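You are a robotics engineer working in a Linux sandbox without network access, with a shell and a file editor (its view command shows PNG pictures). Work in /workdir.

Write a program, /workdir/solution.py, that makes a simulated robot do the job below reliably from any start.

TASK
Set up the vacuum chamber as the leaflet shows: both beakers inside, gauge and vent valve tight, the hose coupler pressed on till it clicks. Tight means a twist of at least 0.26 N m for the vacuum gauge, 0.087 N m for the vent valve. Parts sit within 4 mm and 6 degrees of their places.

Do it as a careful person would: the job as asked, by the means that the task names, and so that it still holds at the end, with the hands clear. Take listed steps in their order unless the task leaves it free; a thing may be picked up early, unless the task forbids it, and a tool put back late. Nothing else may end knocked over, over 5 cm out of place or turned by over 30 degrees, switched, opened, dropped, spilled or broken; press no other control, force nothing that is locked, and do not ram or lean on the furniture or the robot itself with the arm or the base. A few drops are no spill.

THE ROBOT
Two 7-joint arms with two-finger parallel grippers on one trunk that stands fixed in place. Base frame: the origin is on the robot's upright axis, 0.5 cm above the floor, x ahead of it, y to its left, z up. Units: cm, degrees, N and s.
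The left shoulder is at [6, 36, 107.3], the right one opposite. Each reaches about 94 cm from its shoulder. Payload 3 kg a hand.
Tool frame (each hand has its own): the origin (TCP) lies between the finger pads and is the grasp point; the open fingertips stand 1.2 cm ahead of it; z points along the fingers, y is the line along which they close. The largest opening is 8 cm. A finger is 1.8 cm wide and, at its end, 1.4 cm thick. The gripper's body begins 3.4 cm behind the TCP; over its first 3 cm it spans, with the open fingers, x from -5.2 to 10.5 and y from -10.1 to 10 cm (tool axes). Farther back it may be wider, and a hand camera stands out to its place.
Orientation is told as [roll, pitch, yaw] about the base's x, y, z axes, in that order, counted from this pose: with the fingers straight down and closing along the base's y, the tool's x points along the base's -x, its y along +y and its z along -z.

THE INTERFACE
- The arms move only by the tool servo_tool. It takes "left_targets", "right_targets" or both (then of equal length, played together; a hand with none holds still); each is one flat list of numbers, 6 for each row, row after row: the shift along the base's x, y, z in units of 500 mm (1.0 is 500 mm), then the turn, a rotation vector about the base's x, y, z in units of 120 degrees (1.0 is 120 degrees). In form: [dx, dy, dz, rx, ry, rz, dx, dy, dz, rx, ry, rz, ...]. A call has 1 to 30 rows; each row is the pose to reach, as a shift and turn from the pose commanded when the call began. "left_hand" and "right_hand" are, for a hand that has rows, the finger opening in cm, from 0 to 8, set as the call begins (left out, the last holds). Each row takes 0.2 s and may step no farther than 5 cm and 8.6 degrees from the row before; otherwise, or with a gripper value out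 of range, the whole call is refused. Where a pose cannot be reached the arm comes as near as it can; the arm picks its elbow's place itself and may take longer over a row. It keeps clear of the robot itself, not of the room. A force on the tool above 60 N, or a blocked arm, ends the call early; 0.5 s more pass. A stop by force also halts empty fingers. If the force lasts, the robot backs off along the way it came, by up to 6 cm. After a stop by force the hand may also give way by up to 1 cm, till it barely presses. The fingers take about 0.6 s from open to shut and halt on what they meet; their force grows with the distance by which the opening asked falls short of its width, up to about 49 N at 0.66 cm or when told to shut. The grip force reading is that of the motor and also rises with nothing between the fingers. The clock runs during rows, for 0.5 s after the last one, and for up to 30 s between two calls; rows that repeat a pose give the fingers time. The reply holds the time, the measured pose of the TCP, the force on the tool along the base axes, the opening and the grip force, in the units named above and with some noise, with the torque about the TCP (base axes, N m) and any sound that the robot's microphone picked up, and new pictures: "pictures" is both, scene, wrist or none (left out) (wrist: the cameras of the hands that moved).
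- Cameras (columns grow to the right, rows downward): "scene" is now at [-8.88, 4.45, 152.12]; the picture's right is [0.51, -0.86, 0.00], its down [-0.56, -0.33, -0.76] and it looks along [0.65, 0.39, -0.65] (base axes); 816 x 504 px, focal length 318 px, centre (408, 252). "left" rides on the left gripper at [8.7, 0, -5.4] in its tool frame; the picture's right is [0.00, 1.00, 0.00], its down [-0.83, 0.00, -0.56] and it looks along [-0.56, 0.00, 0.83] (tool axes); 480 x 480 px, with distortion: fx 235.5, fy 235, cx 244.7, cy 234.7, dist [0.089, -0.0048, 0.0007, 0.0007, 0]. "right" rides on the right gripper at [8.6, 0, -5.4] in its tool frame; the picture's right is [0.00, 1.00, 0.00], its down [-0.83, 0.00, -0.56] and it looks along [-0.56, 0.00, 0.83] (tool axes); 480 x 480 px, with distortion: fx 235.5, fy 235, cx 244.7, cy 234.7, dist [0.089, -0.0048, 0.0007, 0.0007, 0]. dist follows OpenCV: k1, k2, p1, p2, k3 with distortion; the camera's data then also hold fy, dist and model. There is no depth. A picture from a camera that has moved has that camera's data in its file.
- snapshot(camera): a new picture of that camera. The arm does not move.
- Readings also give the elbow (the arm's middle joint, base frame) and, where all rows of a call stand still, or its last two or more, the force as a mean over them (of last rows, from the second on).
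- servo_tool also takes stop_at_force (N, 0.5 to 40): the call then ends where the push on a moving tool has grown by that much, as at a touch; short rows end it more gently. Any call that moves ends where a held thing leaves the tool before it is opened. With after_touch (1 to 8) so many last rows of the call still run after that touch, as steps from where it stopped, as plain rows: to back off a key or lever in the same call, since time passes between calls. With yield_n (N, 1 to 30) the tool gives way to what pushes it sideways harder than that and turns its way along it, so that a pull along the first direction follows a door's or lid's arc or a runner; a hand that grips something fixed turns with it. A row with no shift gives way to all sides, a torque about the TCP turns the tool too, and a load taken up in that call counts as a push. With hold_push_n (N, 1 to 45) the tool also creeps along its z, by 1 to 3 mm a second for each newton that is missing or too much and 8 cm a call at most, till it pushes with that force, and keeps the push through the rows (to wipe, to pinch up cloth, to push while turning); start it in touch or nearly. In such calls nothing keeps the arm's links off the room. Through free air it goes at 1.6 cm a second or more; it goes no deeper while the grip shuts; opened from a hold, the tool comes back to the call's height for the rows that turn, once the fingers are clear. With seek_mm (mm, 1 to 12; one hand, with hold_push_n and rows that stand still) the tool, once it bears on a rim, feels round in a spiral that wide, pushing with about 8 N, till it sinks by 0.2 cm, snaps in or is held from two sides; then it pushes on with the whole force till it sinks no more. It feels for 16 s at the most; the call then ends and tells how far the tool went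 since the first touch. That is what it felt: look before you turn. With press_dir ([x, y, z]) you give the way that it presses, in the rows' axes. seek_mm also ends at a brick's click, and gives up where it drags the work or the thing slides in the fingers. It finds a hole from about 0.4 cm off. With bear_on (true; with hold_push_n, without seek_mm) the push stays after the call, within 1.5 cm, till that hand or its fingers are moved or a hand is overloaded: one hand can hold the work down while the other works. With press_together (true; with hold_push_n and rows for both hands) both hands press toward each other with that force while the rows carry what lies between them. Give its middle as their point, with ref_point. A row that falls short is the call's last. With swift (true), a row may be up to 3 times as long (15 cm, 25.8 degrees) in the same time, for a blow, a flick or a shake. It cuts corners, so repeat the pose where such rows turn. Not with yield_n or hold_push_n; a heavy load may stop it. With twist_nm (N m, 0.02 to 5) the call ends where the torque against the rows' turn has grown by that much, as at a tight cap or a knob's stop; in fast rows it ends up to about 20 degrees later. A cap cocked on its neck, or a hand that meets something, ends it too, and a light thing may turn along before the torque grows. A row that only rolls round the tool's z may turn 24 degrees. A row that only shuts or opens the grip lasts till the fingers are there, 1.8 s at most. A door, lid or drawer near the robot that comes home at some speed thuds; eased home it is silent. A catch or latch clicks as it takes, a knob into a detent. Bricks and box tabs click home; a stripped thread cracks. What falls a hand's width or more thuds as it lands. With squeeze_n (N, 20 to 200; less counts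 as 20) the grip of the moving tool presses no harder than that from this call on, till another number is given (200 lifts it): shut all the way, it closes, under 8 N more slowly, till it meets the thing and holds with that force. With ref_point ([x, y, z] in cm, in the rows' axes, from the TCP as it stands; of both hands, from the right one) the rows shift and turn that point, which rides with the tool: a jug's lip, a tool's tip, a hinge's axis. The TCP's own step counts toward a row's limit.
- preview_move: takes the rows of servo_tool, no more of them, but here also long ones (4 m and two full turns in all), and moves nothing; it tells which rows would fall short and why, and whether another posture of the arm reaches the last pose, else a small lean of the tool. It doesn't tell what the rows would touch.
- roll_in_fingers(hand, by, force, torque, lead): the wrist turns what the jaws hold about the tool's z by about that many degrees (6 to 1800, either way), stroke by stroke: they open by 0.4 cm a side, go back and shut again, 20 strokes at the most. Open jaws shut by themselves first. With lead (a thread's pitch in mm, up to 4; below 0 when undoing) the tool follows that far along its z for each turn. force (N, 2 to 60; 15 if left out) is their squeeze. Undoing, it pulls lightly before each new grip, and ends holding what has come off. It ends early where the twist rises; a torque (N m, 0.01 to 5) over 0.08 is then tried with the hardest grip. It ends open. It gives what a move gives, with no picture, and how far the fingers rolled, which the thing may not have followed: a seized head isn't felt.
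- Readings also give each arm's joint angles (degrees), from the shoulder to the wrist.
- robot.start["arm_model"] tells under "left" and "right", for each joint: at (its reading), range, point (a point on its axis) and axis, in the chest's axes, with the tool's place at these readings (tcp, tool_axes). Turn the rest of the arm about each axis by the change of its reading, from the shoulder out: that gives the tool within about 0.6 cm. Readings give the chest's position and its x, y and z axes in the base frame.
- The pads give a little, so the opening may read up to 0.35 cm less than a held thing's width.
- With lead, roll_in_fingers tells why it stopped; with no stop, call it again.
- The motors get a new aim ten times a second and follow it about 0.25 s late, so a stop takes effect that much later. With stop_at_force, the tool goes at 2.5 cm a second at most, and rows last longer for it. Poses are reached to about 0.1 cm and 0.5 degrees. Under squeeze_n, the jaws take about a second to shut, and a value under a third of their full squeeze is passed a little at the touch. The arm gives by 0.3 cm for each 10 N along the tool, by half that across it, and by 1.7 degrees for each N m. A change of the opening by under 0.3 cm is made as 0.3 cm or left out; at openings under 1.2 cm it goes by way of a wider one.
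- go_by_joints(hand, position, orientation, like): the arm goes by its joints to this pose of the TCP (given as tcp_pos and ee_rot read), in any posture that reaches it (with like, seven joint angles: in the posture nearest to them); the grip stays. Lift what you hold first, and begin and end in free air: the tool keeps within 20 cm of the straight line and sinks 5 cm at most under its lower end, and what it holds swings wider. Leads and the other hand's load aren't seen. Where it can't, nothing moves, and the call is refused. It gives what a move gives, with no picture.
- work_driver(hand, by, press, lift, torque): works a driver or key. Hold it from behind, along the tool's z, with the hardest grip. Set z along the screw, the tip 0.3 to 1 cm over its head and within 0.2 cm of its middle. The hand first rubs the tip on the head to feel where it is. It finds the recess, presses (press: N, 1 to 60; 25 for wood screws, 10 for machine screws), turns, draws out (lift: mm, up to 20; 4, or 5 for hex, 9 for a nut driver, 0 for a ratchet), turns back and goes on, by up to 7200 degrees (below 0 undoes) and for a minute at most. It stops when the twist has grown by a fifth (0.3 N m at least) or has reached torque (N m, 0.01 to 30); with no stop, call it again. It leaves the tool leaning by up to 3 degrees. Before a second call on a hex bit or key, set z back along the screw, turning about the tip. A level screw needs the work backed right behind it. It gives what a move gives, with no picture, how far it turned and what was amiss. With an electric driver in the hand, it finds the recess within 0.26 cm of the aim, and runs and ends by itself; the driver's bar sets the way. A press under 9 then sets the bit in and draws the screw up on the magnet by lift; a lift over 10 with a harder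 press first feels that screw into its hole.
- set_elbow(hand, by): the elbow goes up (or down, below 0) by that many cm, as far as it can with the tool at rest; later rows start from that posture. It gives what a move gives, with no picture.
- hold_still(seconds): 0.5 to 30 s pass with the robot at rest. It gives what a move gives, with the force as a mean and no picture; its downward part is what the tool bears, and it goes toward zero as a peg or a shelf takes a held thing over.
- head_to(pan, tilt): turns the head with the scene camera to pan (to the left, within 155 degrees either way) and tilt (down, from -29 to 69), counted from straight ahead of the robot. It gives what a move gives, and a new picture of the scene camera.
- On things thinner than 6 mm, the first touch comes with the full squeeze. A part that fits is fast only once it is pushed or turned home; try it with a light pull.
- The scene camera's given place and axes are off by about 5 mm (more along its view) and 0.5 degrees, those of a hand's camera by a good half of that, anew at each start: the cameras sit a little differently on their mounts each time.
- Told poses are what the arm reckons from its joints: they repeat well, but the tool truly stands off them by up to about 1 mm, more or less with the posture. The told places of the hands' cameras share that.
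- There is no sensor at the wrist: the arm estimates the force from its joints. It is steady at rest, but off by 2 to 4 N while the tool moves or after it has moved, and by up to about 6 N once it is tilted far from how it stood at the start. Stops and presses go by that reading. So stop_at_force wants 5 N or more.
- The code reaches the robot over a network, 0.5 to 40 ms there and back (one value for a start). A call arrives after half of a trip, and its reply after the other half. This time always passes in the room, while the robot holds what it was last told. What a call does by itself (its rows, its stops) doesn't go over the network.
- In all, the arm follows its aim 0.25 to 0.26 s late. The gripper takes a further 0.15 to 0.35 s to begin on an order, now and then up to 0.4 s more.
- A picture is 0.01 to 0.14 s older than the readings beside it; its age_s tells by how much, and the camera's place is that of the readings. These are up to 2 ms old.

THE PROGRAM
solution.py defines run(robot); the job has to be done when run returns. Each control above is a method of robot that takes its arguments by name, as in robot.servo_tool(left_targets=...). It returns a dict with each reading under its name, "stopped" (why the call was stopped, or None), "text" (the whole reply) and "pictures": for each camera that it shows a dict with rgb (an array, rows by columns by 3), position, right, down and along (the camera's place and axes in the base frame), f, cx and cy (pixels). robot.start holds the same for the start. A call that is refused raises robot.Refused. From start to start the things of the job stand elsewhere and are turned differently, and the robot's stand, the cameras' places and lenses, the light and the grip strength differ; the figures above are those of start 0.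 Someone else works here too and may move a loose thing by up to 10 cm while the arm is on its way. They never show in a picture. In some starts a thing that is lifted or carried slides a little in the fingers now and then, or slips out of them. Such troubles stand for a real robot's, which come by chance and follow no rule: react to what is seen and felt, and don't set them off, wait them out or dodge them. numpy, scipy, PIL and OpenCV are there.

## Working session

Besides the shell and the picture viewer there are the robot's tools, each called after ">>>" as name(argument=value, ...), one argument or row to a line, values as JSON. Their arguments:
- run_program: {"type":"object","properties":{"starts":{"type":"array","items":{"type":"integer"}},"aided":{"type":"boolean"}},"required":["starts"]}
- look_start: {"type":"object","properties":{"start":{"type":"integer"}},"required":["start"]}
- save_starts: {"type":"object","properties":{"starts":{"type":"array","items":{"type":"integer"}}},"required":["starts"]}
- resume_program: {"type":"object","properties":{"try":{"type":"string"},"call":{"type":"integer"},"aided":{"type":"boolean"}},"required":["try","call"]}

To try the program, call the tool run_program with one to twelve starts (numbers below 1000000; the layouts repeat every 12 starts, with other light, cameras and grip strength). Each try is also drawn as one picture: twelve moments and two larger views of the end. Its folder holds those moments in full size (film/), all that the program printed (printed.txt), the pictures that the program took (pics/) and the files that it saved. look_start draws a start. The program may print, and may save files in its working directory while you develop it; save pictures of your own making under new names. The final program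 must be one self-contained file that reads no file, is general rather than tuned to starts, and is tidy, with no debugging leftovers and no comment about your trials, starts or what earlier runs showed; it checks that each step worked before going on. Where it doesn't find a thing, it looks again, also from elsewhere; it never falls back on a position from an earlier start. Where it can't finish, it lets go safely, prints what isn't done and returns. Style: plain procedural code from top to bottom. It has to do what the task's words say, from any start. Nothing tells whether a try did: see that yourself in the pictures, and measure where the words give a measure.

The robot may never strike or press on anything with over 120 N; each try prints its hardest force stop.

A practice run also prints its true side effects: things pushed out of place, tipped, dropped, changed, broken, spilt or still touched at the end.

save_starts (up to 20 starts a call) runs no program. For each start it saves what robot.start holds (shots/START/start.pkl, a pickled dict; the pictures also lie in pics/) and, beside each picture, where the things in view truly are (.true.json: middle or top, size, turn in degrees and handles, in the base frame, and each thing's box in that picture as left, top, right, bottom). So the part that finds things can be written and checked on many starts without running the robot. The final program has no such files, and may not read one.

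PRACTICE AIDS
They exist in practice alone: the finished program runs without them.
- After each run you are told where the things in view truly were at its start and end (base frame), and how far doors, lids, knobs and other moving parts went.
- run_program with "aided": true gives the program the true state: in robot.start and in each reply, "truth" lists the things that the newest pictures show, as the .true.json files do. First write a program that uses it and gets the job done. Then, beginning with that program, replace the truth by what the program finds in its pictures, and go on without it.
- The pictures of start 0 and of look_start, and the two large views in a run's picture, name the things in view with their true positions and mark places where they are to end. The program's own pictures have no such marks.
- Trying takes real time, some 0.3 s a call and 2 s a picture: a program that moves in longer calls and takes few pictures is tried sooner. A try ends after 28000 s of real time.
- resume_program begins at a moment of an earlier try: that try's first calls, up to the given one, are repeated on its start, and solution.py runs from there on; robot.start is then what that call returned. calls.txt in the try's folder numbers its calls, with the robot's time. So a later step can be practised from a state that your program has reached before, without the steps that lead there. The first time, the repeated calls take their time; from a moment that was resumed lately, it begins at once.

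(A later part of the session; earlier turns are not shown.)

```bash
cd /workdir/dev; cat sol/c_vision.py sol/d_arms.py
```

```text
# ---------------------------------------------------------------- measuring in pictures

# How far a fit may shift and turn a part: in upright axes, and for a part in the fingers in the tool's axes.
ON_SUPPORT = np.array([1, 1, 0.02, 0.2, 0.2, 15])
NEAR_SUPPORT = np.array([1, 1, 0.2, 0.2, 0.2, 15])
TOUCH_UP = np.array([0.4, 0.4, 0.04, 0.2, 0.2, 3])
ANY_HEIGHT = np.array([1, 1, 1, 0.2, 0.2, 15])
ANY_POSE = np.array([1, 1, 1, 6, 6, 15])
FIRM = np.array([0.02, 0.03, 0.02, 0.15, 0.1, 0.15])
SLID = np.array([0.3, 0.03, 0.3, 0.5, 0.2, 0.5])
SWUNG = np.array([0.3, 0.08, 0.05, 0.2, 0.3, 4])
TIPPED = np.array([0.3, 0.03, 0.3, 2, 1.5, 2])

CELL = 0.33
TABLE_AREA = np.array([[42, -72], [102, 90]])


def camera(view):
    """A picture's eye and axes, corrected for how the camera sits on its mount."""
    error = world['mount'][view['hand']]
    axes = np.array([view['right'], view['down'], view['along']]).T
    return view['position'] + axes @ error[:3], axes @ rot(error[3:])


def project(view, points):
    eye, axes = camera(view)
    local = (points - eye) @ axes
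    depth = np.maximum(local[..., 2], 0.01)
    x, y = np.clip(local[..., 0] / depth, -2, 2), np.clip(local[..., 1] / depth, -2, 2)
    k1, k2, p1, p2 = view.get('dist', np.zeros(4))[:4]
    r2 = x * x + y * y
    gain = 1 + r2 * (k1 + k2 * r2)
    u = x * gain + 2 * p1 * x * y + p2 * (r2 + 2 * x * x)
    v = y * gain + 2 * p2 * x * y + p1 * (r2 + 2 * y * y)
    return np.stack([u * view['f'] + view['cx'], v * view.get('fy', view['f']) + view['cy']], -1)


def make_view(shot, hand, p, R, gap):
    """A picture together with the mask of its pixels that the gripper leaves free."""
    image = cv2.GaussianBlur(shot['rgb'].astype(np.float32), (0, 0), 0.6)
    held = {name: dict(world['parts'][name]) for name in (world['load'] or ())[:1]}
    view = dict(shot, hand=hand, p=p, R=R, gap=gap, held=held, image=image, contrast=18 * np.sqrt(image + 5))
    free = np.pad(np.ones(np.subtract(shot['rgb'].shape[:2], 2), np.uint8), 1)
    sections = [(1.0, (-0.1, 1.1), 1.2), (1.1, (-0.1, 1.9), -1.0), (1.4, (0.3, 3.5), -3.6)]
    solids = [[(x, side * (gap / 2 + y), z) for width, across, z in ends for x in (-width, width) for y in across]
              for side in (-1, 1) for ends in (sections[:2], sections[1:])]
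    solids.append([(x, y, -3.3) for x in (-9, 2.5) for y in (-8, 0, 8)])
    for corners in solids:
        pixels = np.round(project(view, p + np.array(corners) @ R.T)).astype(np.int32)
        cv2.fillConvexPoly(free, cv2.convexHull(pixels), 0)
    view['free'] = cv2.erode(free, np.ones((7, 7), np.uint8))
    return view


def sample(image, pixels):
    return cv2.remap(image, pixels.astype(np.float32), None, cv2.INTER_CUBIC, borderMode=cv2.BORDER_REPLICATE)


def in_sight(view, pixels):
    last = np.subtract(view['free'].shape[::-1], 1)
    columns, rows = np.moveaxis(np.clip(np.round(pixels), 0, last).astype(int), -1, 0)
    return view['free'][rows, columns] > 0


def outline_in(view, part):
    """A part's outline in the base frame, as the picture should show it."""
    eye = (camera(view)[0] - part['p']) @ part['R'] / world['scale']
    points, along, inward, colour, seen = SHAPES[part['kind']]['outline'](eye)
    R = part['R'].T
    return part['p'] + world['scale'] * points @ R, along @ R, inward @ R, colour, seen


def unhidden(view, part):
    """Which points of a part's outline no other part covers."""
    points = outline_in(view, part)[0]
    sight = camera(view)[0] - points
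    sight /= length(sight)[:, None]
    clear = np.ones(len(points), bool)
    for name, other in {**world['parts'], **view['held']}.items():
        if name != part['name'] and apart(other['p'], part['p']) < 28:
            offsets = body(other, see_through=False)[None] - points[:, None]
            ahead = np.einsum('ijk,ik->ij', offsets, sight)
            clear &= ~np.any((ahead > 1.3) & (length(offsets) ** 2 - ahead ** 2 < 0.7 ** 2), 1)
    return clear


def find_edges(view, part, clear, reach):
    """Seeks the picture's edges within `reach` steps across the outline. A step is a pixel, but 0.07 cm at least.

    Gives the points, their shift in steps per cm of movement, the shifts that are wanted and their weights.
    """
    points, along, inward, colour, seen = outline_in(view, part)
    nudged = project(view, points + 0.01 * np.stack(np.broadcast_arrays(0 * points, along, inward, X, Y, Z)))
    pixels, moved = nudged[0], (nudged[1:] - nudged[0]) / 0.01
    keep = seen & clear & in_sight(view, pixels) & (length(moved[0]) > 0.5)
    if keep.sum() < 5:
        return None
    points, colour, pixels, moved = points[keep], colour[keep], pixels[keep], moved[:, keep]
    step = np.maximum(0.07 * view['f'] / length(points - view['position']), 1)[:, None]
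    tangent = moved[0] / length(moved[0])[:, None]
    normal = tangent[:, ::-1] * [1, -1]
    normal *= np.where(np.sum(normal * moved[1], 1) < 0, -1, 1)[:, None]
    offsets = np.arange(-reach - 1.5, reach + 1.51, 0.5)
    profile = 0
    for aside in (-2, -1, 0, 1, 2):
        grid = pixels[:, None] + step[:, None] * (offsets[:, None] * normal[:, None] + aside * tangent[:, None])
        profile = profile + sample(view['contrast'], grid) / 5
    slope = profile[:, 4:] - profile[:, :-4]
    slope = np.where(colour.any(1)[:, None], np.sum(slope * colour[:, None], 2), length(slope) - 1.5)
    before, peak, after, offsets = slope[:, :-2], slope[:, 1:-1], slope[:, 2:], offsets[3:-3]
    merit = np.where((peak >= before) & (peak > after), peak, 0) * np.exp(-(offsets / reach) ** 2)
    best = np.arange(len(points)), np.argmax(merit, 1)
    bend = np.minimum(before[best] - 2 * peak[best] + after[best], -1e-6)
    weight = np.clip((peak[best] - 2) / 10, 0, 1) * (merit[best] > 0)
    miss = np.where(weight > 0, offsets[best[1]] + 0.25 * (before[best] - after[best]) / bend, 0)
    return points, np.sum(moved[2:] * normal, 2).T / step, miss, weight


def pose_gains(points, gain, pivot, axes):
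    """How far the edges move for a cm along each of these axes and for a degree about it."""
    return np.hstack([gain @ axes, np.radians(np.cross(points - pivot, gain)) @ axes])


def fit(parts, views, slack=ON_SUPPORT, reaches=(6, 4, 3, 2), frame=None, calibrate=False):
    """Moves the parts till their outlines lie on the pictures' edges.

    slack tells how far they may shift along and turn about the axes of the pose `frame`, or upright axes at their
    foot. With calibrate, the cameras' mounts and the parts' scale are fitted too. Each part is given `match`, the
    share of its outline that was found.
    """
    frames = [frame or (part['p'], LEVEL) for part in parts]
    shared = np.array([0.3, 0.3, 0.3, 0.4, 0.4, 0.4] * 2 + [0.03]) * (1 if calibrate else 1e-6)
    prior = np.concatenate([slack] * len(parts) + [shared]) ** -2.0
    first = 6 * len(parts)
    pairs = [(i, view, unhidden(view, part)) for i, part in enumerate(parts) for view in views]
    total = np.zeros(len(prior))
    for reach in reaches:
        rows = []
        for i, view, clear in pairs:
            edges = find_edges(view, parts[i], clear, reach)
            if edges is None:
                continue
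            points, gain, miss, weight = edges
            mount = first + 6 * HANDS.index(view['hand'])
            jacobian = np.zeros((len(points), len(prior)))
            jacobian[:, 6 * i:6 * i + 6] = pose_gains(points, gain, *frames[i])
            jacobian[:, mount:mount + 6] = -pose_gains(points, gain, *camera(view))
            jacobian[:, -1] = np.sum((points - parts[i]['p']) * gain, 1)
            rows.append((jacobian, miss, weight, np.full(len(points), i)))
        if not rows:
            for part in parts:
                part['match'] = 0.0
            return
        jacobian, miss, weight, owner = join(*rows)
        step = np.zeros(len(prior))
        for softness in (0.6, 0.4, 0.25, 0.25):
            trust = weight / (1 + ((miss - jacobian @ step) / (softness * reach)) ** 2) ** 2
            step = np.linalg.solve(jacobian.T @ (jacobian * trust[:, None]) + np.diag(prior),
                                   jacobian.T @ (trust * miss) - prior * total)
        total += step
        for part, (pivot, turned), change in zip(parts, frames, step[:first].reshape(-1, 6)):
            turn = rot(turned @ change[3:])
            part['p'], part['R'] = pivot + turn @ (part['p'] - pivot) + turned @ change[:3], turn @ part['R']
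        for hand, change in zip(HANDS, step[first:-1].reshape(2, 6)):
            world['mount'][hand] += change
        world['scale'] *= 1 + step[-1]
    found = (np.abs(miss - jacobian @ step) < 1) * np.minimum(1, 3 * weight)
    for i, part in enumerate(parts):
        part['match'] = found[owner == i].sum() / (np.sum(owner == i) + 6)


# ---------------------------------------------------------------- finding parts

def hues(pixels):
    """Log lightness, warmth and greenness."""
    mix = np.array([[1 / 3, 1, -0.5], [1 / 3, 0, 1], [1 / 3, -1, -0.5]], np.float32)
    return np.log(10 + np.maximum(pixels, 0)) @ mix


def finger_grey(view):
    spots = (1.2, -1.6), (1.5, -2.2), (1.8, -2.6)
    points = np.array([(1.0, side * (view['gap'] / 2 + y), z) for side in (-1, 1) for y, z in spots])
    return hues(sample(view['image'], project(view, view['p'] + points[None] @ view['R'].T)))[0]


def map_places(area, height):
    x, y = np.meshgrid(*[np.arange(low, high, CELL) for low, high in area.T], indexing='ij')
    return np.stack([x, y, np.full(x.shape, height)], -1)


def merged(views, places, measure):
    """A measure of each place's hues, averaged over the pictures that show the place."""
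    total, weights = np.zeros(places.shape[:2]), np.full(places.shape[:2], 0.01)
    for view in views:
        pixels = project(view, places)
        sight = camera(view)[0] - places
        weight = in_sight(view, pixels) * (sight[..., 2] / length(sight)) ** 3
        total += weight * measure(hues(sample(view['image'], pixels)) - world['grey'][view['hand']])
        weights += weight
    return (total / weights).astype(np.float32)


def colour_map(views, places, colour):
    """How well each place has the colour."""
    centre, spread = COLOURS[colour]
    return merged(views, places, lambda hue: (1 + length((hue - centre) / spread) ** 2 / 4) ** -3)


def patch_kernel(points, radius):
    """Weighs a patch of a map against a band around it."""
    span = int((length(points[:, :2]).max() + radius + 1.6) / CELL)
    cells = np.stack(np.mgrid[-span:span + 1, -span:span + 1], -1) * CELL
    outside = cKDTree(points[:, :2]).query(cells)[0] - radius
    patch, band = outside < 0, (outside > 0.25) & (outside < min(0.6 + radius, 1.5))
    return (patch / patch.sum() - 0.7 * band / band.sum()).astype(np.float32)


def likely_poses(kind, R0, height, views, area, taken):
    """The poses at `height`, turned from R0 about the upright, in which the paint agrees best with the pictures."""
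    yaws, scores = np.arange(0, 360, 15), []
    for points, radius, colour in SHAPES[kind]['paint']:
        points = world['scale'] * np.array(points) @ R0.T
        if points.mean(0) @ R0[:, 1] * R0[2, 1] > -0.5:
            levels, score = np.round((points[:, 2] - points[:, 2].mean()) / 2.5), 0
            for layer in [points[levels == level] for level in np.unique(levels)]:
                likeness = colour_map(views, map_places(area, height + layer[:, 2].mean()), colour)
                kernels = [patch_kernel(layer @ rot(yaw * Z).T, radius) * len(layer) / len(points) for yaw in yaws]
                score = score + np.array([cv2.filter2D(likeness, -1, kernel) for kernel in kernels])
            scores.append(score)
    scores = np.exp(np.log(np.maximum(scores, 0.01)).mean(0))
    places, best, turn = map_places(area, height), scores.max(0), scores.argmax(0)
    for place in taken:
        best[apart(places, place) < 3] = 0
    poses, least = [], 0.35 * best.max()
    while len(poses) < 5 and best.max() > least:
        cell = np.unravel_index(np.argmax(best), best.shape)
        poses.append((places[cell], rot(yaws[turn[cell]] * Z) @ R0, best[cell]))
        best[apart(places, places[cell]) < 3] = 0
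    return poses


def best_views(views, p, count=4):
    views = [view for view in views if in_sight(view, project(view, p))]
    return sorted(views, key=lambda view: length(view['position'] - p) + apart(view['position'], p))[:count]


def best_fit(part, views, slack):
    """A copy of the part, fitted to the pictures from where it is."""
    trials = [dict(part, R=part['R'] @ rot(spin * Z)) for spin in SHAPES[part['kind']].get('spins', [0])]
    for count, trial in enumerate(trials, 1):
        fit([trial], views, slack, (8, 6, 4, 3, 2))
        if trial['match'] > 0.75:
            break
    return max(trials[:count], key=lambda trial: trial['match'] + 0.04 * (trial is trials[0]))


def twins_of(name):
    return [part for other, part in world['parts'].items() if part['kind'] == name.split()[-1] and other != name]


def find(name, views, area, rests, slack=ON_SUPPORT):
    """The pose of the named part within `area` that best explains the pictures, as a new part, or None."""
    kind, twins = name.split()[-1], twins_of(name)
    poses, best, best_merit = [], None, 0.0
    for R0, height in rests:
        height = world['table'] + height * world['scale']
        poses += likely_poses(kind, R0, height, views, area, [twin['p'] for twin in twins])
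    for p, R, paint in sorted(poses, key=lambda pose: -pose[2])[:30]:
        trial = dict(name=name, kind=kind, p=p, R=R)
        trial = best_fit(trial, best_views(views, middle(trial)), slack)
        merit = trial['match'] * paint ** 0.25
        if merit > best_merit and all(length(middle(trial) - middle(twin)) > 4 for twin in twins):
            best, best_merit = trial, merit
    return best


def map_table(views):
    """The outline of the green table top."""
    places = map_places(TABLE_AREA, world['table'])
    parts = np.concatenate([body(part) for part in world['parts'].values()])
    from_parts = cKDTree(parts[:, :2]).query(places[..., :2])[0]
    tint = merged(views, places, lambda hue: hue[..., 2] - hue[..., 1] / 2)
    bare = tint > 0.55 * np.median(tint[(from_parts > 3) & (from_parts < 6)])
    bare = cv2.morphologyEx(bare.astype(np.uint8), cv2.MORPH_OPEN, np.ones((9, 9), np.uint8))
    patches = cv2.connectedComponents(bare)[1]
    top = np.isin(patches, patches[(from_parts < 4) & (bare > 0)]) | (from_parts < CELL)
    columns, rows = cv2.convexHull(cv2.findNonZero(top.astype(np.uint8)))[:, 0].T
    world['edge'] = places[rows, columns, :2].astype(np.float32)


def trace_hose(views):
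    """Follows the hose from the coupler to where it has left the parts behind."""
    coupler = world['parts']['coupler']
    start, hose = coupler['p'] + coupler['R'] @ (2.2 * Y + 3.07 * Z), []
    direction = coupler['R'][:, 1]
    for _ in range(12):
        turns = [(turn, sag) for turn in range(-24, 25, 8) for sag in (-0.8, -0.4, 0, 0.2)]
        ends = np.array([start + 2 * rot(turn * Z) @ direction + sag * Z for turn, sag in turns])
        ends[:, 2] = np.maximum(ends[:, 2], world['table'] + 0.4)
        stretches = np.linspace(start, ends, 5)[1:]
        best = np.argmax(colour_map(views, stretches, 'white').mean(0) - 0.002 * np.abs(turns).sum(1))
        hose.append(stretches[:, best])
        start, direction = ends[best], rot(turns[best][0] * Z) @ direction
    world['hose'] = hose


def inside_table(p):
    """How far a place lies within the table's edge."""
    return cv2.pointPolygonTest(world['edge'], (float(p[0]), float(p[1])), True)


# ---------------------------------------------------------------- moving the arms

DOWN = np.diag([-1.0, 1.0, -1.0])
SHOULDER = {hand: np.array([6, 36 * SIDE[hand], 107.3]) for hand in HANDS}
CAMERA, CAMERA_AXIS = np.array([8.7, 0, -5.4]), np.array([-0.56, 0, 0.83])
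YAW_RANGE = 152


def tool_axes(yaw, lean=0.0):
    """The camera looks toward `yaw`; the fingers lean the same way by `lean` and close level."""
    return rot(lean * heading(yaw - 90)) @ rot(yaw * Z) @ DOWN


def middle_yaw(hand, p):
    """The yaw at which the last joint is in the middle of its range."""
    return bearing(p - SHOULDER[hand]) - 45 * SIDE[hand]


def swing_and_yaw(hand, p, R):
    swing = angle_between(R[:, 2], -Z) * heading(bearing(R[:, 2]) - 90)
    centre = middle_yaw(hand, p)
    return swing, centre + wrap(bearing(-(rot(-swing) @ R)[:, 0]) - centre)


def between(hand, start, end, step=4.5, turn=7.5):
    """The poses of a straight move that turns the way the last joint allows."""
    (swing0, yaw0), (swing1, yaw1) = swing_and_yaw(hand, *start), swing_and_yaw(hand, *end)
    way, swing, yaw = end[0] - start[0], swing1 - swing0, yaw1 - yaw0
    count = int(max(length(way) / step, (length(swing) + abs(yaw)) / turn)) + 1
    shares = np.arange(1, count + 1) / count
    return [(start[0] + t * way, rot(swing0 + t * swing) @ tool_axes(yaw0 + t * yaw)) for t in shares]


def reading(hand, name):
    return np.array(world['reply'][f'{hand}_{name}'], float)


def measured(hand):
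    turn = Rotation.from_euler('xyz', reading(hand, 'ee_rot'), degrees=True)
    return reading(hand, 'tcp_pos'), turn.as_matrix() @ DOWN


def rows_for(hand, poses):
    """The rows for servo_tool; their turn runs on smoothly past half a circle."""
    (p0, R0), rows, turn = world['aim'][hand], [], 0 * Z
    for p, R in poses:
        short = rotvec(R @ R0.T)
        turn = min(short, short - 360 * unit(short), key=lambda vector, last=turn: length(vector - last))
        rows += [*(p - p0) / 50, *turn / 120]
    return [float(value) for value in rows]


def play(hand, poses, opening=None, **options):
    """One call of servo_tool. Tells whether a touch or twist that was asked for ended it."""
    start = world['aim'][hand]
    if opening is not None:
        options[hand + '_hand'] = float(opening)
    reply = world['reply'] = world['robot'].servo_tool(**{hand + '_targets': rows_for(hand, poses)}, **options)
    stopped, (p, R) = reply['stopped'] or '', measured(hand)
    fell_short = 'out of reach' in reply['text']
    if 'lies on the row' in stopped:
        way = unit(poses[-1][0] - start[0])
        world['aim'][hand] = start[0] + (p - start[0]) @ way * way, poses[-1][1]
    else:
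        world['aim'][hand] = (p, R) if stopped or fell_short else poses[-1]
    if world['load']:
        name, hold = world['load']
        world['parts'][name]['p'], world['parts'][name]['R'] = compose((p, R), hold)
        world['clicked'] |= name == 'coupler' and any(sound in reply['text'] for sound in ('snap', 'click'))
        if 'left the tool' in stopped or reading(hand, 'finger_gap') < world['width'] - 1:
            world['load'] = None
            raise Setback(f'the {name} slipped out of the fingers')
    if stopped and 'asked' not in stopped:
        raise Setback(stopped)
    if fell_short and not stopped and (length(p - poses[-1][0]) > 1.5 or length(rotvec(R @ poses[-1][1].T)) > 5):
        raise Setback('a pose was out of reach')
    return bool(stopped)


def move(hand, p, R=None, step=4.5, turn=7.5, **options):
    poses = between(hand, world['aim'][hand], (p, world['aim'][hand][1] if R is None else R), step, turn)
    count = min(30, int(150 / turn))
    return any(play(hand, poses[i:i + count], **options) for i in range(0, len(poses), count))


def shift(hand, by, **options):
    return move(hand, world['aim'][hand][0] + by, **options)


def stay(hand, rows=2, **options):
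    play(hand, [world['aim'][hand]] * rows, **options)


def correct(hand, p, R, **options):
    """Shifts the aim so that the tool, sagging as it does now, comes to a nearby pose."""
    (aim_p, aim_R), (now_p, now_R) = world['aim'][hand], measured(hand)
    return move(hand, aim_p + p - now_p, R @ now_R.T @ aim_R, **options)


def picture(hand):
    stay(hand, pictures='wrist')
    return make_view(world['reply']['pictures'][hand], hand, *measured(hand), float(reading(hand, 'finger_gap')))


def hand_boxes(gap):
    """Fingers, palm, camera and wrist as boxes in the tool frame: their low and high corners."""
    sections = (0.9, 1.45, -1, 1.2), (1.1, 2.0, -2.2, -1), (1.2, 2.6, -3.4, -2.2)
    fingers = [[(-width, side * gap / 2, back), (width, side * (gap / 2 + thickness), front)]
               for side in (-1, 1) for width, thickness, back, front in sections]
    boxes = np.array(fingers + [[(-3, -10.2, -10), (3, 10.2, -3.4)], [(0, -2.6, -9), (10.5, 2.6, -3.6)],
                                [(-5.2, -5.2, -24), (5.2, 5.2, -5)]])
    return boxes.min(1), boxes.max(1)


def hand_corners(gap=8.0):
    low, high = hand_boxes(gap)
    return np.concatenate([np.where([i & 1, i & 2, i & 4], high, low) for i in range(8)])


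def obstacles(*left_out):
    """Points of everything on the table but the named parts."""
    points = [body(part) for name, part in world['parts'].items() if name not in left_out]
    hose = [] if 'coupler' in left_out else world['hose']
    return np.vstack([np.empty((0, 3)), *points, *hose, *world['blocked']])


def clear_height(p, R, load, berth=np.inf):
    """How high the tool has to be for the hand and its load to clear what is within `berth` of them.

    Loose parts get a wider berth, since someone may have moved them.
    """
    points, held = np.vstack([hand_corners(), circle(-15 * Z, 6, 8)]), (load or ())[:1]
    if load:
        name, hold = load
        points = np.vstack([points, body(dict(world['parts'][name], p=hold[0], R=hold[1]))[::3]])
    points, ground = points @ R.T, world['table'] + (0.5 if load else 12)
    for left_out, wider in (((), 0), (('pot', 'holder', 'coupler', *world['installed']), 8)):
        others = obstacles(*held, *left_out)[::2]
        beyond = np.maximum(apart(p + points[:, None], others) - berth - wider, 0)
        ground = np.maximum(ground, (others[:, 2] - 2 * beyond).max(1, initial=0))
    return (ground + 3 - points[:, 2]).max()


def route(hand, start, end, load=None):
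    """The corners of a way from over `start` to over `end`. load: a part's name and its pose in the tool's frame.

    The empty hand passes over everything. A load is raised only as far as the things along its way ask.
    """
    poses = [start] + between(hand, start, end, 3.5 if load else 100, 15)
    heights = [max(clear_height(p, R, load, 4 if load else np.inf), min(start[0][2], end[0][2])) for p, R in poses]
    if not load:
        poses, heights = [start, end], [max(heights)] * 2
    return [(at_height(p, max(height, start[0][2] - apart(p, start[0]), end[0][2] - apart(p, end[0]))), R)
            for (p, R), height in zip(poses, heights)]


def travel(hand, p, R, opening=None):
    corners = route(hand, world['aim'][hand], (p, R), world['load'])
    poses = between(hand, world['aim'][hand], corners[0], 2.5) + corners[:1]
    for start, end in zip(corners, corners[1:]):
        poses += between(hand, start, end, 3.5 if world['load'] else 4.5)
    for i in range(0, len(poses), 20):
        play(hand, poses[i:i + 20], opening)
    if corners[-1][0][2] - p[2] > 0.05 and move(hand, p, R, step=1.0, stop_at_force=15):
        raise Setback('the hand met something on its way down')


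def twisted(hand):
    return np.abs(reading(hand, 'joint angles')[[2, 4]]).max() > 50


def park(hand):
    """Takes the hand to its side of the robot, with the arm in its plain posture."""
    p = SHOULDER[hand] + (34, 12 * SIDE[hand], 4)
    if apart(world['aim'][hand][0], p) < 1:
        return
    travel(hand, p, tool_axes(0))
    if twisted(hand):
        plain = [-19 * SIDE[hand], -25, 0, 143, 0, 60, -19 * SIDE[hand]]
        try:
            world['reply'] = world['robot'].go_by_joints(hand=hand, position=list(p), orientation=[0, 0, 0], like=plain)
        except world['robot'].Refused:
            return
        world['aim'][hand] = measured(hand)


def use(hand):
    """Gives the table to one hand."""
    park(HANDS[1 - HANDS.index(hand)])
    world['hand'] = hand
    if abs(reading(hand, 'joint angles')[2]) > 70:
        park(hand)
```

```bash
cd /workdir/dev; cat sol/e_plan.py sol/f_look.py
```

```text
# ---------------------------------------------------------------- choosing grasps and places

ALL_ROUND = np.arange(0, 360, 15)

# Where the fingers take a part: height on its axis, width, yaws against its x axis, distance of a wall from the axis.
UPRIGHT_GRIPS = {
    'pot': (9.0, 0.45, ALL_ROUND, 8.42),
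    'carrier': (8.3, 1.8, ALL_ROUND, 0),
    'beaker': (7.2, 5.15, ALL_ROUND, 0),
    'gasket': (1.45, 1.5, ALL_ROUND, 8.55),
    'lid': (3.2, 2.4, (0, 180), 0),
    'gauge': (6.0, 2.2, (0, 180), 0),
    'valve': (4.4, 3.0, ALL_ROUND, 0),
    'coupler': (3.4, 2.1, (70, 90, 110, 250, 270, 290), 0),
}
BEAKER_WALL = (7.4, 0.2, ALL_ROUND, 2.5)
# For a part on its side: height on its axis, width, yaws against that axis, whether it can be stood up from this grip.
LYING_GRIPS = {
    'beaker': [(6.6, 5.05, [0], True), (4.2, 4.65, [0], False), (1.5, 4.2, [0], False)],
    'gauge': [(4.8, 5.0, [0], True), (4.8, 5.0, [-54, -36, -18, 18, 36, 54], False), (1.4, 1.7, [0], False),
              (3.65, 7.3, [90], False)],
    'gauge on edge': [(5.2, 2.2, [0], True)],
    'valve': [(4.0, 3.0, [0], True), (2.4, 4.8, [90], False), (1.6, 1.5, [0], False)],
    'coupler': [(1.3, 2.1, [0], True)],
}
SQUEEZE = {'carrier': 40, 'beaker': 25, 'gasket': 40}


def nearer_hand(p):
    return min(HANDS, key=lambda hand: apart(p, SHOULDER[hand]))


def wrist_of(hand, p, R):
    """With the elbow up: the wrist's centre, its distance from the shoulder, its bend and its roll."""
    upper, fore, tool = 32.66, 39.28, R[:, 2]
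    flange = p - 20.7 * tool
    forearm = heading(bearing(flange - SHOULDER[hand]))
    for _ in range(4):
        wrist = flange - 8.8 * unit(forearm - forearm @ tool * tool)
        stretch, out = length(wrist - SHOULDER[hand]), unit(wrist - SHOULDER[hand])
        up = unit(Z - out[2] * out)
        cosine = (fore ** 2 + stretch ** 2 - upper ** 2) / (2 * fore * stretch)
        slope = np.arccos(np.clip(cosine, -1, 1)) + np.radians(12.1)
        forearm, under = np.cos(slope) * out - np.sin(slope) * up, -np.sin(slope) * out - np.cos(slope) * up
    return wrist, stretch, angle_between(forearm, tool), angle_between(tool - tool @ forearm * forearm, under)


def posture_cost(hand, p, R):
    """0 for an easy pose, more near the arm's limits, infinite beyond them."""
    _, stretch, bend, roll = wrist_of(hand, p, R)
    twist = abs(swing_and_yaw(hand, p, R)[1] - middle_yaw(hand, p))
    if stretch > 71.2 or bend < 12 or roll > 125 or twist > YAW_RANGE:
        return np.inf
    return max(stretch - 67, 0) / 3 + max(30 - bend, 0) / 10 + max(roll - 80, 0) / 30 + (twist / YAW_RANGE) ** 4


def clearance(hand, p, R, gap, points):
    """The least distance of the hand and the wrist from the points and the table."""
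    low, high = hand_boxes(gap)
    wrist = wrist_of(hand, p, R)[0]
    local = (points[length(points - p) < 24] - p) @ R
    outside = length(np.maximum(np.maximum(low - local[:, None], local[:, None] - high), 0))
    above = (p + hand_corners(gap) @ R.T)[:, 2] - world['table']
    fingertips = hand_corners(gap)[:, 2] > -1.1
    return min(outside.min(initial=9), length(points - wrist).min() - 7.5, wrist[2] - world['table'] - 8,
               above[~fingertips].min(), 9 if above.min() > -0.3 else 0)


def spot_cost(hand, p, R, gap, points):
    """How awkward it is to come down on a pose from above."""
    cost = max(posture_cost(hand, p, R), posture_cost(hand, at_height(p, max(p[2] + 8, points[:, 2].max() + 8)), R))
    if np.isinf(cost):
        return cost
    room = clearance(hand, p, R, gap, points)
    corners = p + hand_corners(gap) @ R.T
    beyond = max(corners[:, 0].max() - 92, 0) + max(corners[:, 1].max() - world['edge'][:, 1].max(), 0)
    return np.inf if room < 0.15 else cost + 0.8 / room + beyond / 2


def upright(part):
    return abs(part['R'][2, 2]) > (0.7 if part['kind'] in LYING_GRIPS else 0.3)


def on_pot(part):
    return part['kind'] != 'pot' and apart(middle(part), world['parts']['pot']['p']) < 9


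def grasps(part):
    """The tool poses that take a part, as (p, R, width, lean, good for placing)."""
    scale, kind, axis, floor = world['scale'], part['kind'], part['R'][:, 2], body(part)[:, 2].min()
    spots, slant = [], LEVEL
    if upright(part):
        leans = (0, -12, 12, -22, 22, -35, 35) if axis[2] > 0 else (20, -52)
        if 5 < angle_between(axis, Z) < 90:
            slant = rot(angle_between(axis, Z) * unit(np.cross(Z, axis)))
        height, width, yaws, wall = BEAKER_WALL if kind == 'beaker' and on_pot(part) else UPRIGHT_GRIPS[kind]
        for yaw in bearing(part['R'][:, 0] @ slant) + np.array(yaws):
            across = wall * unit(np.cross(axis, slant @ heading(yaw)))
            spots += [(height * axis + side * across, yaw, width, True) for side in ((-1, 1) if wall else (0,))]
    else:
        leans = (0, -20, 20, -35, -45, -52, -60)
        on_edge = kind == 'gauge' and abs(part['R'][2, 1]) < 0.5
        for height, width, yaws, good in LYING_GRIPS.get('gauge on edge' if on_edge else kind, []):
            spots += [(height * axis, bearing(axis) + yaw + flip, width, good) for yaw in yaws for flip in (0, 180)]
    for offset, yaw, width, good in spots:
        p = part['p'] + scale * offset
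        for lean in leans:
            lowest = floor + 0.25 + 1.2 * np.cos(np.radians(lean)) + 0.9 * np.sin(np.radians(abs(lean)))
            R = slant @ tool_axes(yaw, lean)
            stem_hidden = kind in ('gauge', 'valve') and angle_between(R @ CAMERA, axis) < 40
            if abs(R[2, 1]) < 0.45:
                yield at_height(p, max(p[2], lowest)), R, scale * width, lean, good and not stem_hidden


def picks(part, *left_out):
    """The ways to take a part, cheapest first."""
    points, found = obstacles(part['name'], *left_out), []
    for p, R, width, lean, good in grasps(part):
        for hand in HANDS:
            openings = np.minimum([width + 2.2, width + 1.0], 8)
            cost, opening = min((spot_cost(hand, p, R, gap, points) + 1 / (gap - width), gap) for gap in openings)
            if np.isfinite(cost) and opening > width + 0.4:
                found.append(dict(hand=hand, grasp=(p, R), width=width, opening=opening, good=good,
                                  cost=cost + abs(lean) / (15 if upright(part) else 60) + (not good)))
    return sorted(found, key=lambda pick: pick['cost'])


def in_reach(hand, poses):
    rows = []
    for start, end in zip([world['aim'][hand]] + poses, poses):
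        rows += between(hand, start, end, 30, 60)
    try:
        return 'fall short' not in world['robot'].preview_move(**{hand + '_targets': rows_for(hand, rows[:30])})['text']
    except world['robot'].Refused:
        return False


def transfers(name, ways, goals):
    """The cheapest plans to bring a part, taken in one of these ways, to one of the goals (p, R, cost)."""
    part, points, plans = world['parts'][name], obstacles(name), []
    for pick in ways:
        hold, options = relative(pose_of(part), pick['grasp']), []
        bound = plans[11]['total'] if len(plans) > 11 else np.inf
        for p, R, extra in goals:
            release = compose((p, R), hold)
            total = pick['cost'] + extra + length(rotvec(R @ part['R'].T)) / 360
            if total < bound and release[1][2, 2] < -0.55:
                total += spot_cost(pick['hand'], *release, pick['width'] + 1.0, points)
                if total < bound:
                    bound, options = total, [dict(pick, name=name, goal=(p, R), release=release, total=total)]
        plans = sorted(plans + options, key=lambda plan: plan['total'])
    return plans[:12]


def first_in_reach(plans):
    """The first plan that the arm can follow from where it is."""
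    for plan in plans:
        hand, grasp = plan['hand'], plan['grasp']
        use(hand)
        load = plan['name'], relative(grasp, pose_of(world['parts'][plan['name']]))
        onward = [] if plan['name'] == 'pot' else route(hand, grasp, plan['release'], load)
        approach = route(hand, world['aim'][hand], grasp)[-1]
        if in_reach(hand, [approach, grasp, *onward[:-1:4], *onward[-1:], plan['release']]):
            return plan
    return None


def footprint(part):
    points = body(part)
    return apart(points, points.mean(0)).max()


def table_spots(part, spacing, *left_out):
    """Places on the table, with the room that the part would have there, and a tree of what is in the way."""
    others = cKDTree(obstacles(part['name'], *left_out)[:, :2])
    x, y = np.meshgrid(np.arange(50, 88 - footprint(part), spacing), np.arange(-60, 66, spacing))
    places = np.stack([x.ravel(), y.ravel(), np.full(x.size, world['table'])], 1)
    room = np.minimum(others.query(places[:, :2])[0], [inside_table(p) - 1 for p in places]) - footprint(part)
    return places[room > 1], room[room > 1], others


def resting_goals(part, rest, hand, next_hands, away_from=None):
    """Free places on the table where one hand can rest the part and one of the next hands can easily take it."""
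    places, room, _ = table_spots(part, 2.0)
    reach = np.min([apart(places, SHOULDER[other]) for other in next_hands], 0)
    costs = 6 / np.minimum(room, 12) + np.maximum(reach - 66, 0) / 4 + apart(places, part['p']) / 60
    costs += np.maximum(apart(places, SHOULDER[hand]) - 76, 0)
    if away_from is not None:
        costs += np.maximum(26 - apart(places, away_from), 0)
    goals, points = [], obstacles(part['name'])
    for _ in range(min(4, len(places))):
        i = np.argmin(costs)
        for yaw in ALL_ROUND[::2]:
            trial = dict(part, p=0 * Z, R=rot(yaw * Z) @ rest[0])
            trial['p'] = at_height(places[i] - middle(trial), world['table'] + rest[1] * world['scale'])
            again = [spot_cost(other, p, R, width + 2, points) for p, R, width, lean, good in grasps(trial)
                     for other in next_hands if lean == -45 and good and R[:, 2] @ trial['R'][:, 2] < 0]
            kink = abs(wrap(bearing(trial['R'][:, 1]) - world['barb'])) / 30 * (part['kind'] == 'coupler')
            tried = any(length(middle(trial) - middle(old)) < 5 and angle_between(trial['R'] @ Z, old['R'] @ Z) < 20
                        for old in world['awkward'] if old['name'] == part['name'])
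            goals.append((trial['p'], trial['R'], costs[i] + 2 * min(again, default=0) + kink + 10 * tried))
        costs[apart(places, places[i]) < 8] += 10
    return [goal for goal in goals if np.isfinite(goal[2])]


def pot_cost(places, hands=HANDS):
    """How awkward places are for these arms, which have to reach the pot from above."""
    left, right = (apart(places, SHOULDER[hand]) for hand in HANDS)
    return np.maximum(left - 73, 0) + ('right' in hands) * np.maximum(right - 75, 0) / 3


def pot_goals(*left_out, freeing=None):
    """The best places to which the pot could be slid in a straight line, were the named parts not there.

    They are easier to reach than where it stands or, with `freeing`, let the fingers get at that part.
    """
    parts, pot, stack = world['parts'], world['parts']['pot'], ['pot'] + world['installed']
    places, room, others = table_spots(pot, 2.0 if freeing else 1.0, *stack, *left_out)
    costs = pot_cost(places) + 3 / np.minimum(room - 1, 5) + apart(places, pot['p']) / (5 if freeing else 20)
    least = min(others.query(pot['p'][:2])[0], footprint(pot) + 0.8)
    for share in np.linspace(0.15, 0.9, 12):
        costs[others.query((pot['p'] + share * (places - pot['p']))[:, :2])[0] < least] = np.inf
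    costs[apart(places, pot['p']) > 22 if freeing else pot_cost(places) > pot_cost(pot['p']) - 1] = np.inf
    if freeing:
        ways = [(way['hand'], *way['grasp'], way['opening']) for way in picks(parts[freeing], *stack, *left_out)]
        points = np.concatenate([body(parts[name]) for name in stack])[::3] - at_height(pot['p'], world['table'])
        for i in np.flatnonzero(np.isfinite(costs)):
            free = sum(clearance(*way, points + places[i]) > 1 for way in ways[::len(ways) // 12 + 1])
            costs[i] += 6 / free if free else np.inf
    return [(at_height(places[i], pot['p'][2]), pot['R'], costs[i]) for i in np.argsort(costs)[:12]
            if np.isfinite(costs[i])]


# ---------------------------------------------------------------- looking

LARGE = ('gasket', 'carrier', 'pot', 'holder', 'lid')
BEAKERS = ('first beaker', 'second beaker')
SMALL = (*BEAKERS, 'coupler', 'gauge', 'valve')
FOUND = 0.45
# For the left hand, mirrored for the right: x, y from the middle of its half, distance, yaw, lean.
SURVEY = ((70, 26, 42, 20, -18), (72, 0, 34, 0, 15), (66, -4, 30, 75, -5), (70, 4, 42, 0, -18),
          (66, -4, 30, -85, -5), (68, -2, 32, -160, -30), (70, -18, 42, -20, -18))


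def look_along(hand, target, distance, yaw, lean):
    """A picture with the target in its middle; from nearer the shoulder where the arm needs that."""
    R = tool_axes(yaw, lean)
    p = target - R @ (CAMERA + distance * CAMERA_AXIS)
    return look_from(hand, p, R)


def look_from(hand, p, R):
    p = at_height(p, max(p[2], clear_height(p, R, world['load'])))
    nearer = p - np.arange(50)[:, None] * heading(bearing(p - SHOULDER[hand]))
    p = next((q for q in nearer if wrist_of(hand, q, R)[1] <= 70), nearer[-1])
    travel(hand, p, R, None if world['load'] else 8)
    return picture(hand)


def survey(aside=0.0):
    """Pictures of the whole table from both hands."""
    views = []
    for hand in HANDS:
        use(hand)
        for x, y, distance, yaw, lean in SURVEY:
            target = np.array([x + aside / 2, 7 + SIDE[hand] * (25 + y + aside), world['table']])
            views.append(look_along(hand, target, distance, SIDE[hand] * yaw, lean))
    return views


def rests_of(name):
    """How the named part can sit at present."""
    if name in world['installed']:
        return [(LEVEL, (world['parts'][name]['p'][2] - world['table']) / world['scale'])]
    return SHAPES[name.split()[-1]]['rests'] + [ON_HOLDER] * (name == 'coupler')


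def explore():
    """Finds all parts and the table, and calibrates the hand cameras on them."""
    parts, views = world['parts'], []
    for aside in (0, 7, -7):
        views += survey(aside)
        for hand in HANDS:
            world['grey'][hand] = np.median([finger_grey(view) for view in views if view['hand'] == hand], (0, 1))
        for names, slack in ((LARGE[:2], ANY_HEIGHT), (LARGE[2:], NEAR_SUPPORT), (SMALL, NEAR_SUPPORT)):
            for name in names:
                found = parts.get(name) or find(name, views, TABLE_AREA, rests_of(name), slack)
                parts.update({name: found} if found else {})
            if parts:
                fit(list(parts.values()), views, ANY_HEIGHT, calibrate=True)
                world['table'] = np.median([parts[name]['p'][2] for name in LARGE if name in parts] or world['table'])
        for name in list(parts):
            parts[name] = find(name, views, TABLE_AREA, rests_of(name))
            if not parts[name] or parts[name]['match'] < FOUND:
                del parts[name]
        missing = [name for name in LARGE + SMALL if name not in parts]
        if not missing:
            map_table(views)
            trace_hose(views)
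            peg_top = parts['coupler']['p'] + 1.6 * Z
            world.update(barb=bearing(parts['coupler']['R'][:, 1]), blocked=[peg_top])
            return
    raise Unfinished('not found: ' + ', '.join(missing))


def look_at(hand, part, higher=0.0):
    """Two pictures of a part from above. What the hand holds stays level and is kept to one side."""
    p = at_height(middle(part), body(part)[:, 2].max() + 9 + footprint(part) + higher)
    if world['load']:
        R = world['aim'][hand][1]
        return [look_from(hand, p + beside(hand, p, R) + step * X, R) for step in (-4, 4)]
    use(hand)
    out, now = bearing(p - SHOULDER[hand]), swing_and_yaw(hand, *world['aim'][hand])[1]
    turn = 55 if apart(p, SHOULDER[hand]) < 82 else 30
    yaws = sorted((out - turn, out + turn), key=lambda yaw: abs(yaw - now))
    return [look_from(hand, p, tool_axes(yaw, -higher)) for yaw in yaws]


def beside(hand, p, R):
    """The step to the side that takes the held part out of the camera's view of what is under it."""
    side = R[:, 1] if R[:, 1] @ (SHOULDER[hand] - p) > 0 else -R[:, 1]
    return (2 + 1.1 * footprint(world['parts'][world['load'][0]])) * unit(at_height(side, 0))


def refit(name, views, slack=ON_SUPPORT):
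    """Measures a part that should be about where it was. Tells whether it is."""
    trial = best_fit(world['parts'][name], views, slack)
    if trial['match'] > FOUND:
        world['parts'][name] = trial
    return trial['match'] > FOUND


def around(p, radius):
    return np.array([p[:2] - radius, p[:2] + radius])


def find_perched(name, views, area):
    """Seeks a fallen part on top of others, leaning on them, and in the pot, where its colours show badly."""
    parts, kind = world['parts'], world['parts'][name]['kind']
    lid_top = (parts['lid']['p'][2] - world['table']) / world['scale'] + LID_TOP
    raised = [(R, height + rise) for R, height in rests_of(name) for rise in (0.7, 2.3, POT_RIM + 0.3, lid_top)]
    trials = [find(name, views, area, raised + SHAPES[kind].get('leaning', []), ANY_POSE)]
    floor = parts['pot']['p'] + POT_FLOOR * Z
    for p in {'carrier': [floor], 'beaker': circle(floor + SOCKET_FLOOR * Z, 5, 24)}.get(kind, []):
        trial = best_fit(dict(parts[name], p=p, R=LEVEL), best_views(views, p), NEAR_SUPPORT)
        trials += [trial] * all(apart(trial['p'], twin['p']) > 3 for twin in twins_of(name))
    return max(filter(None, trials), key=lambda trial: trial['match'], default=None)


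def search(name, views, area, least=FOUND + 0.05):
    """Seeks a part in the pictures. Tells whether it was found. What is installed moves with the pot."""
    parts, stack = world['parts'], ['pot'] + world['installed']
    found = find(name, views, area, rests_of(name))
    if name not in stack and not (found and found['match'] > 0.8):
        perched = find_perched(name, views, area)
        if perched and perched['match'] > max(found['match'] if found else 0, least) + 0.08:
            found = perched
    if not found or found['match'] < least:
        return False
    moved = at_height(found['p'] - parts[name]['p'], 0)
    for other in stack if name in stack else []:
        parts[other]['p'] = parts[other]['p'] + moved
    parts[name] = found
    return True


def locate(name, hand=None):
    """Measures a part from close by; where it has gone, seeks it nearby and then all over the table."""
    parts = world['parts']
    hand = hand or nearer_hand(parts[name]['p'])
    for _ in range(4):
        views = look_at(hand, parts[name])
        if refit(name, views, ANY_POSE if on_pot(parts[name]) else ON_SUPPORT):
            if parts[name]['match'] < 0.75 and not on_pot(parts[name]):
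                search(name, views, around(middle(parts[name]), 9), parts[name]['match'] + 0.06)
            return views
        near = around(middle(parts[name]), 20)
        if not (search(name, views, near) or search(name, views + look_at(hand, parts[name], 16), near)):
            if world['load']:
                raise Setback(f'the {name} is not where it was')
            if not (search(name, survey(), TABLE_AREA) or search(name, survey(7), TABLE_AREA, FOUND)):
                break
        if not world['load'] and apart(parts[name]['p'], SHOULDER[hand]) > 85:
            hand = nearer_hand(parts[name]['p'])
    raise Unfinished(f'the {name} was not found')


def check_neighbours(name, views):
    """Notices loose parts beside the named one that no longer stand where they did."""
    parts = world['parts']
    covered = world['installed'] + ['pot'] * ('gasket' in world['installed'])
    for other in sorted(set(parts) - {name, *covered}):
        centre = middle(parts[other])
        if apart(centre, middle(parts[name])) < 16 + footprint(parts[other]) and len(best_views(views, centre)) > 1:
            if best_fit(parts[other], views, ON_SUPPORT)['match'] < FOUND:
                search(other, views, around(centre, 13), FOUND + 0.15)


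def measure_load(view):
    """Finds whether the part has slid or tipped in the fingers. The larger a change, the clearer it has to show."""
    name, tool = world['load'][0], (view['p'], view['R'])
    part, best, best_merit = world['parts'][name], None, -1
    guesses = [(0, 0 * Z, FIRM, 0)] + [(0, swing * Z, SWUNG, 0.01) for swing in (-3, 0, 3) if name == 'gasket']
    guesses += [(drop, 0 * Z, SLID, 0.03) for drop in (0, 0.5, 1, 1.6)]
    guesses += [(drop, pitch * Y, TIPPED, 0.1) for drop in (0, 0.6, 1.3) for pitch in (0, -8, 8, -20, 20)]
    for drop, turned, slack, doubt in guesses:
        if best_merit < 0.9 - doubt:
            turn = rot(tool[1] @ turned)
            trial = dict(part, p=tool[0] + turn @ (part['p'] - tool[0]) - drop * Z, R=turn @ part['R'])
            fit([trial], [view], slack, (12, 8, 5, 3, 2) if doubt else (4, 3, 2), tool)
            p, R = relative(tool, compose(pose_of(trial), relative(pose_of(part), tool)))
            merit = trial['match'] - doubt - 0.08 * length(p) - 0.004 * length(rotvec(R))
            if merit > best_merit:
                best, best_merit = trial, merit
    if best['match'] < 0.3:
        raise Setback(f'the {name} does not sit in the fingers as it should')
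    world['parts'][name], view['held'][name] = best, dict(best)
    world['load'] = name, relative(tool, pose_of(best))
```

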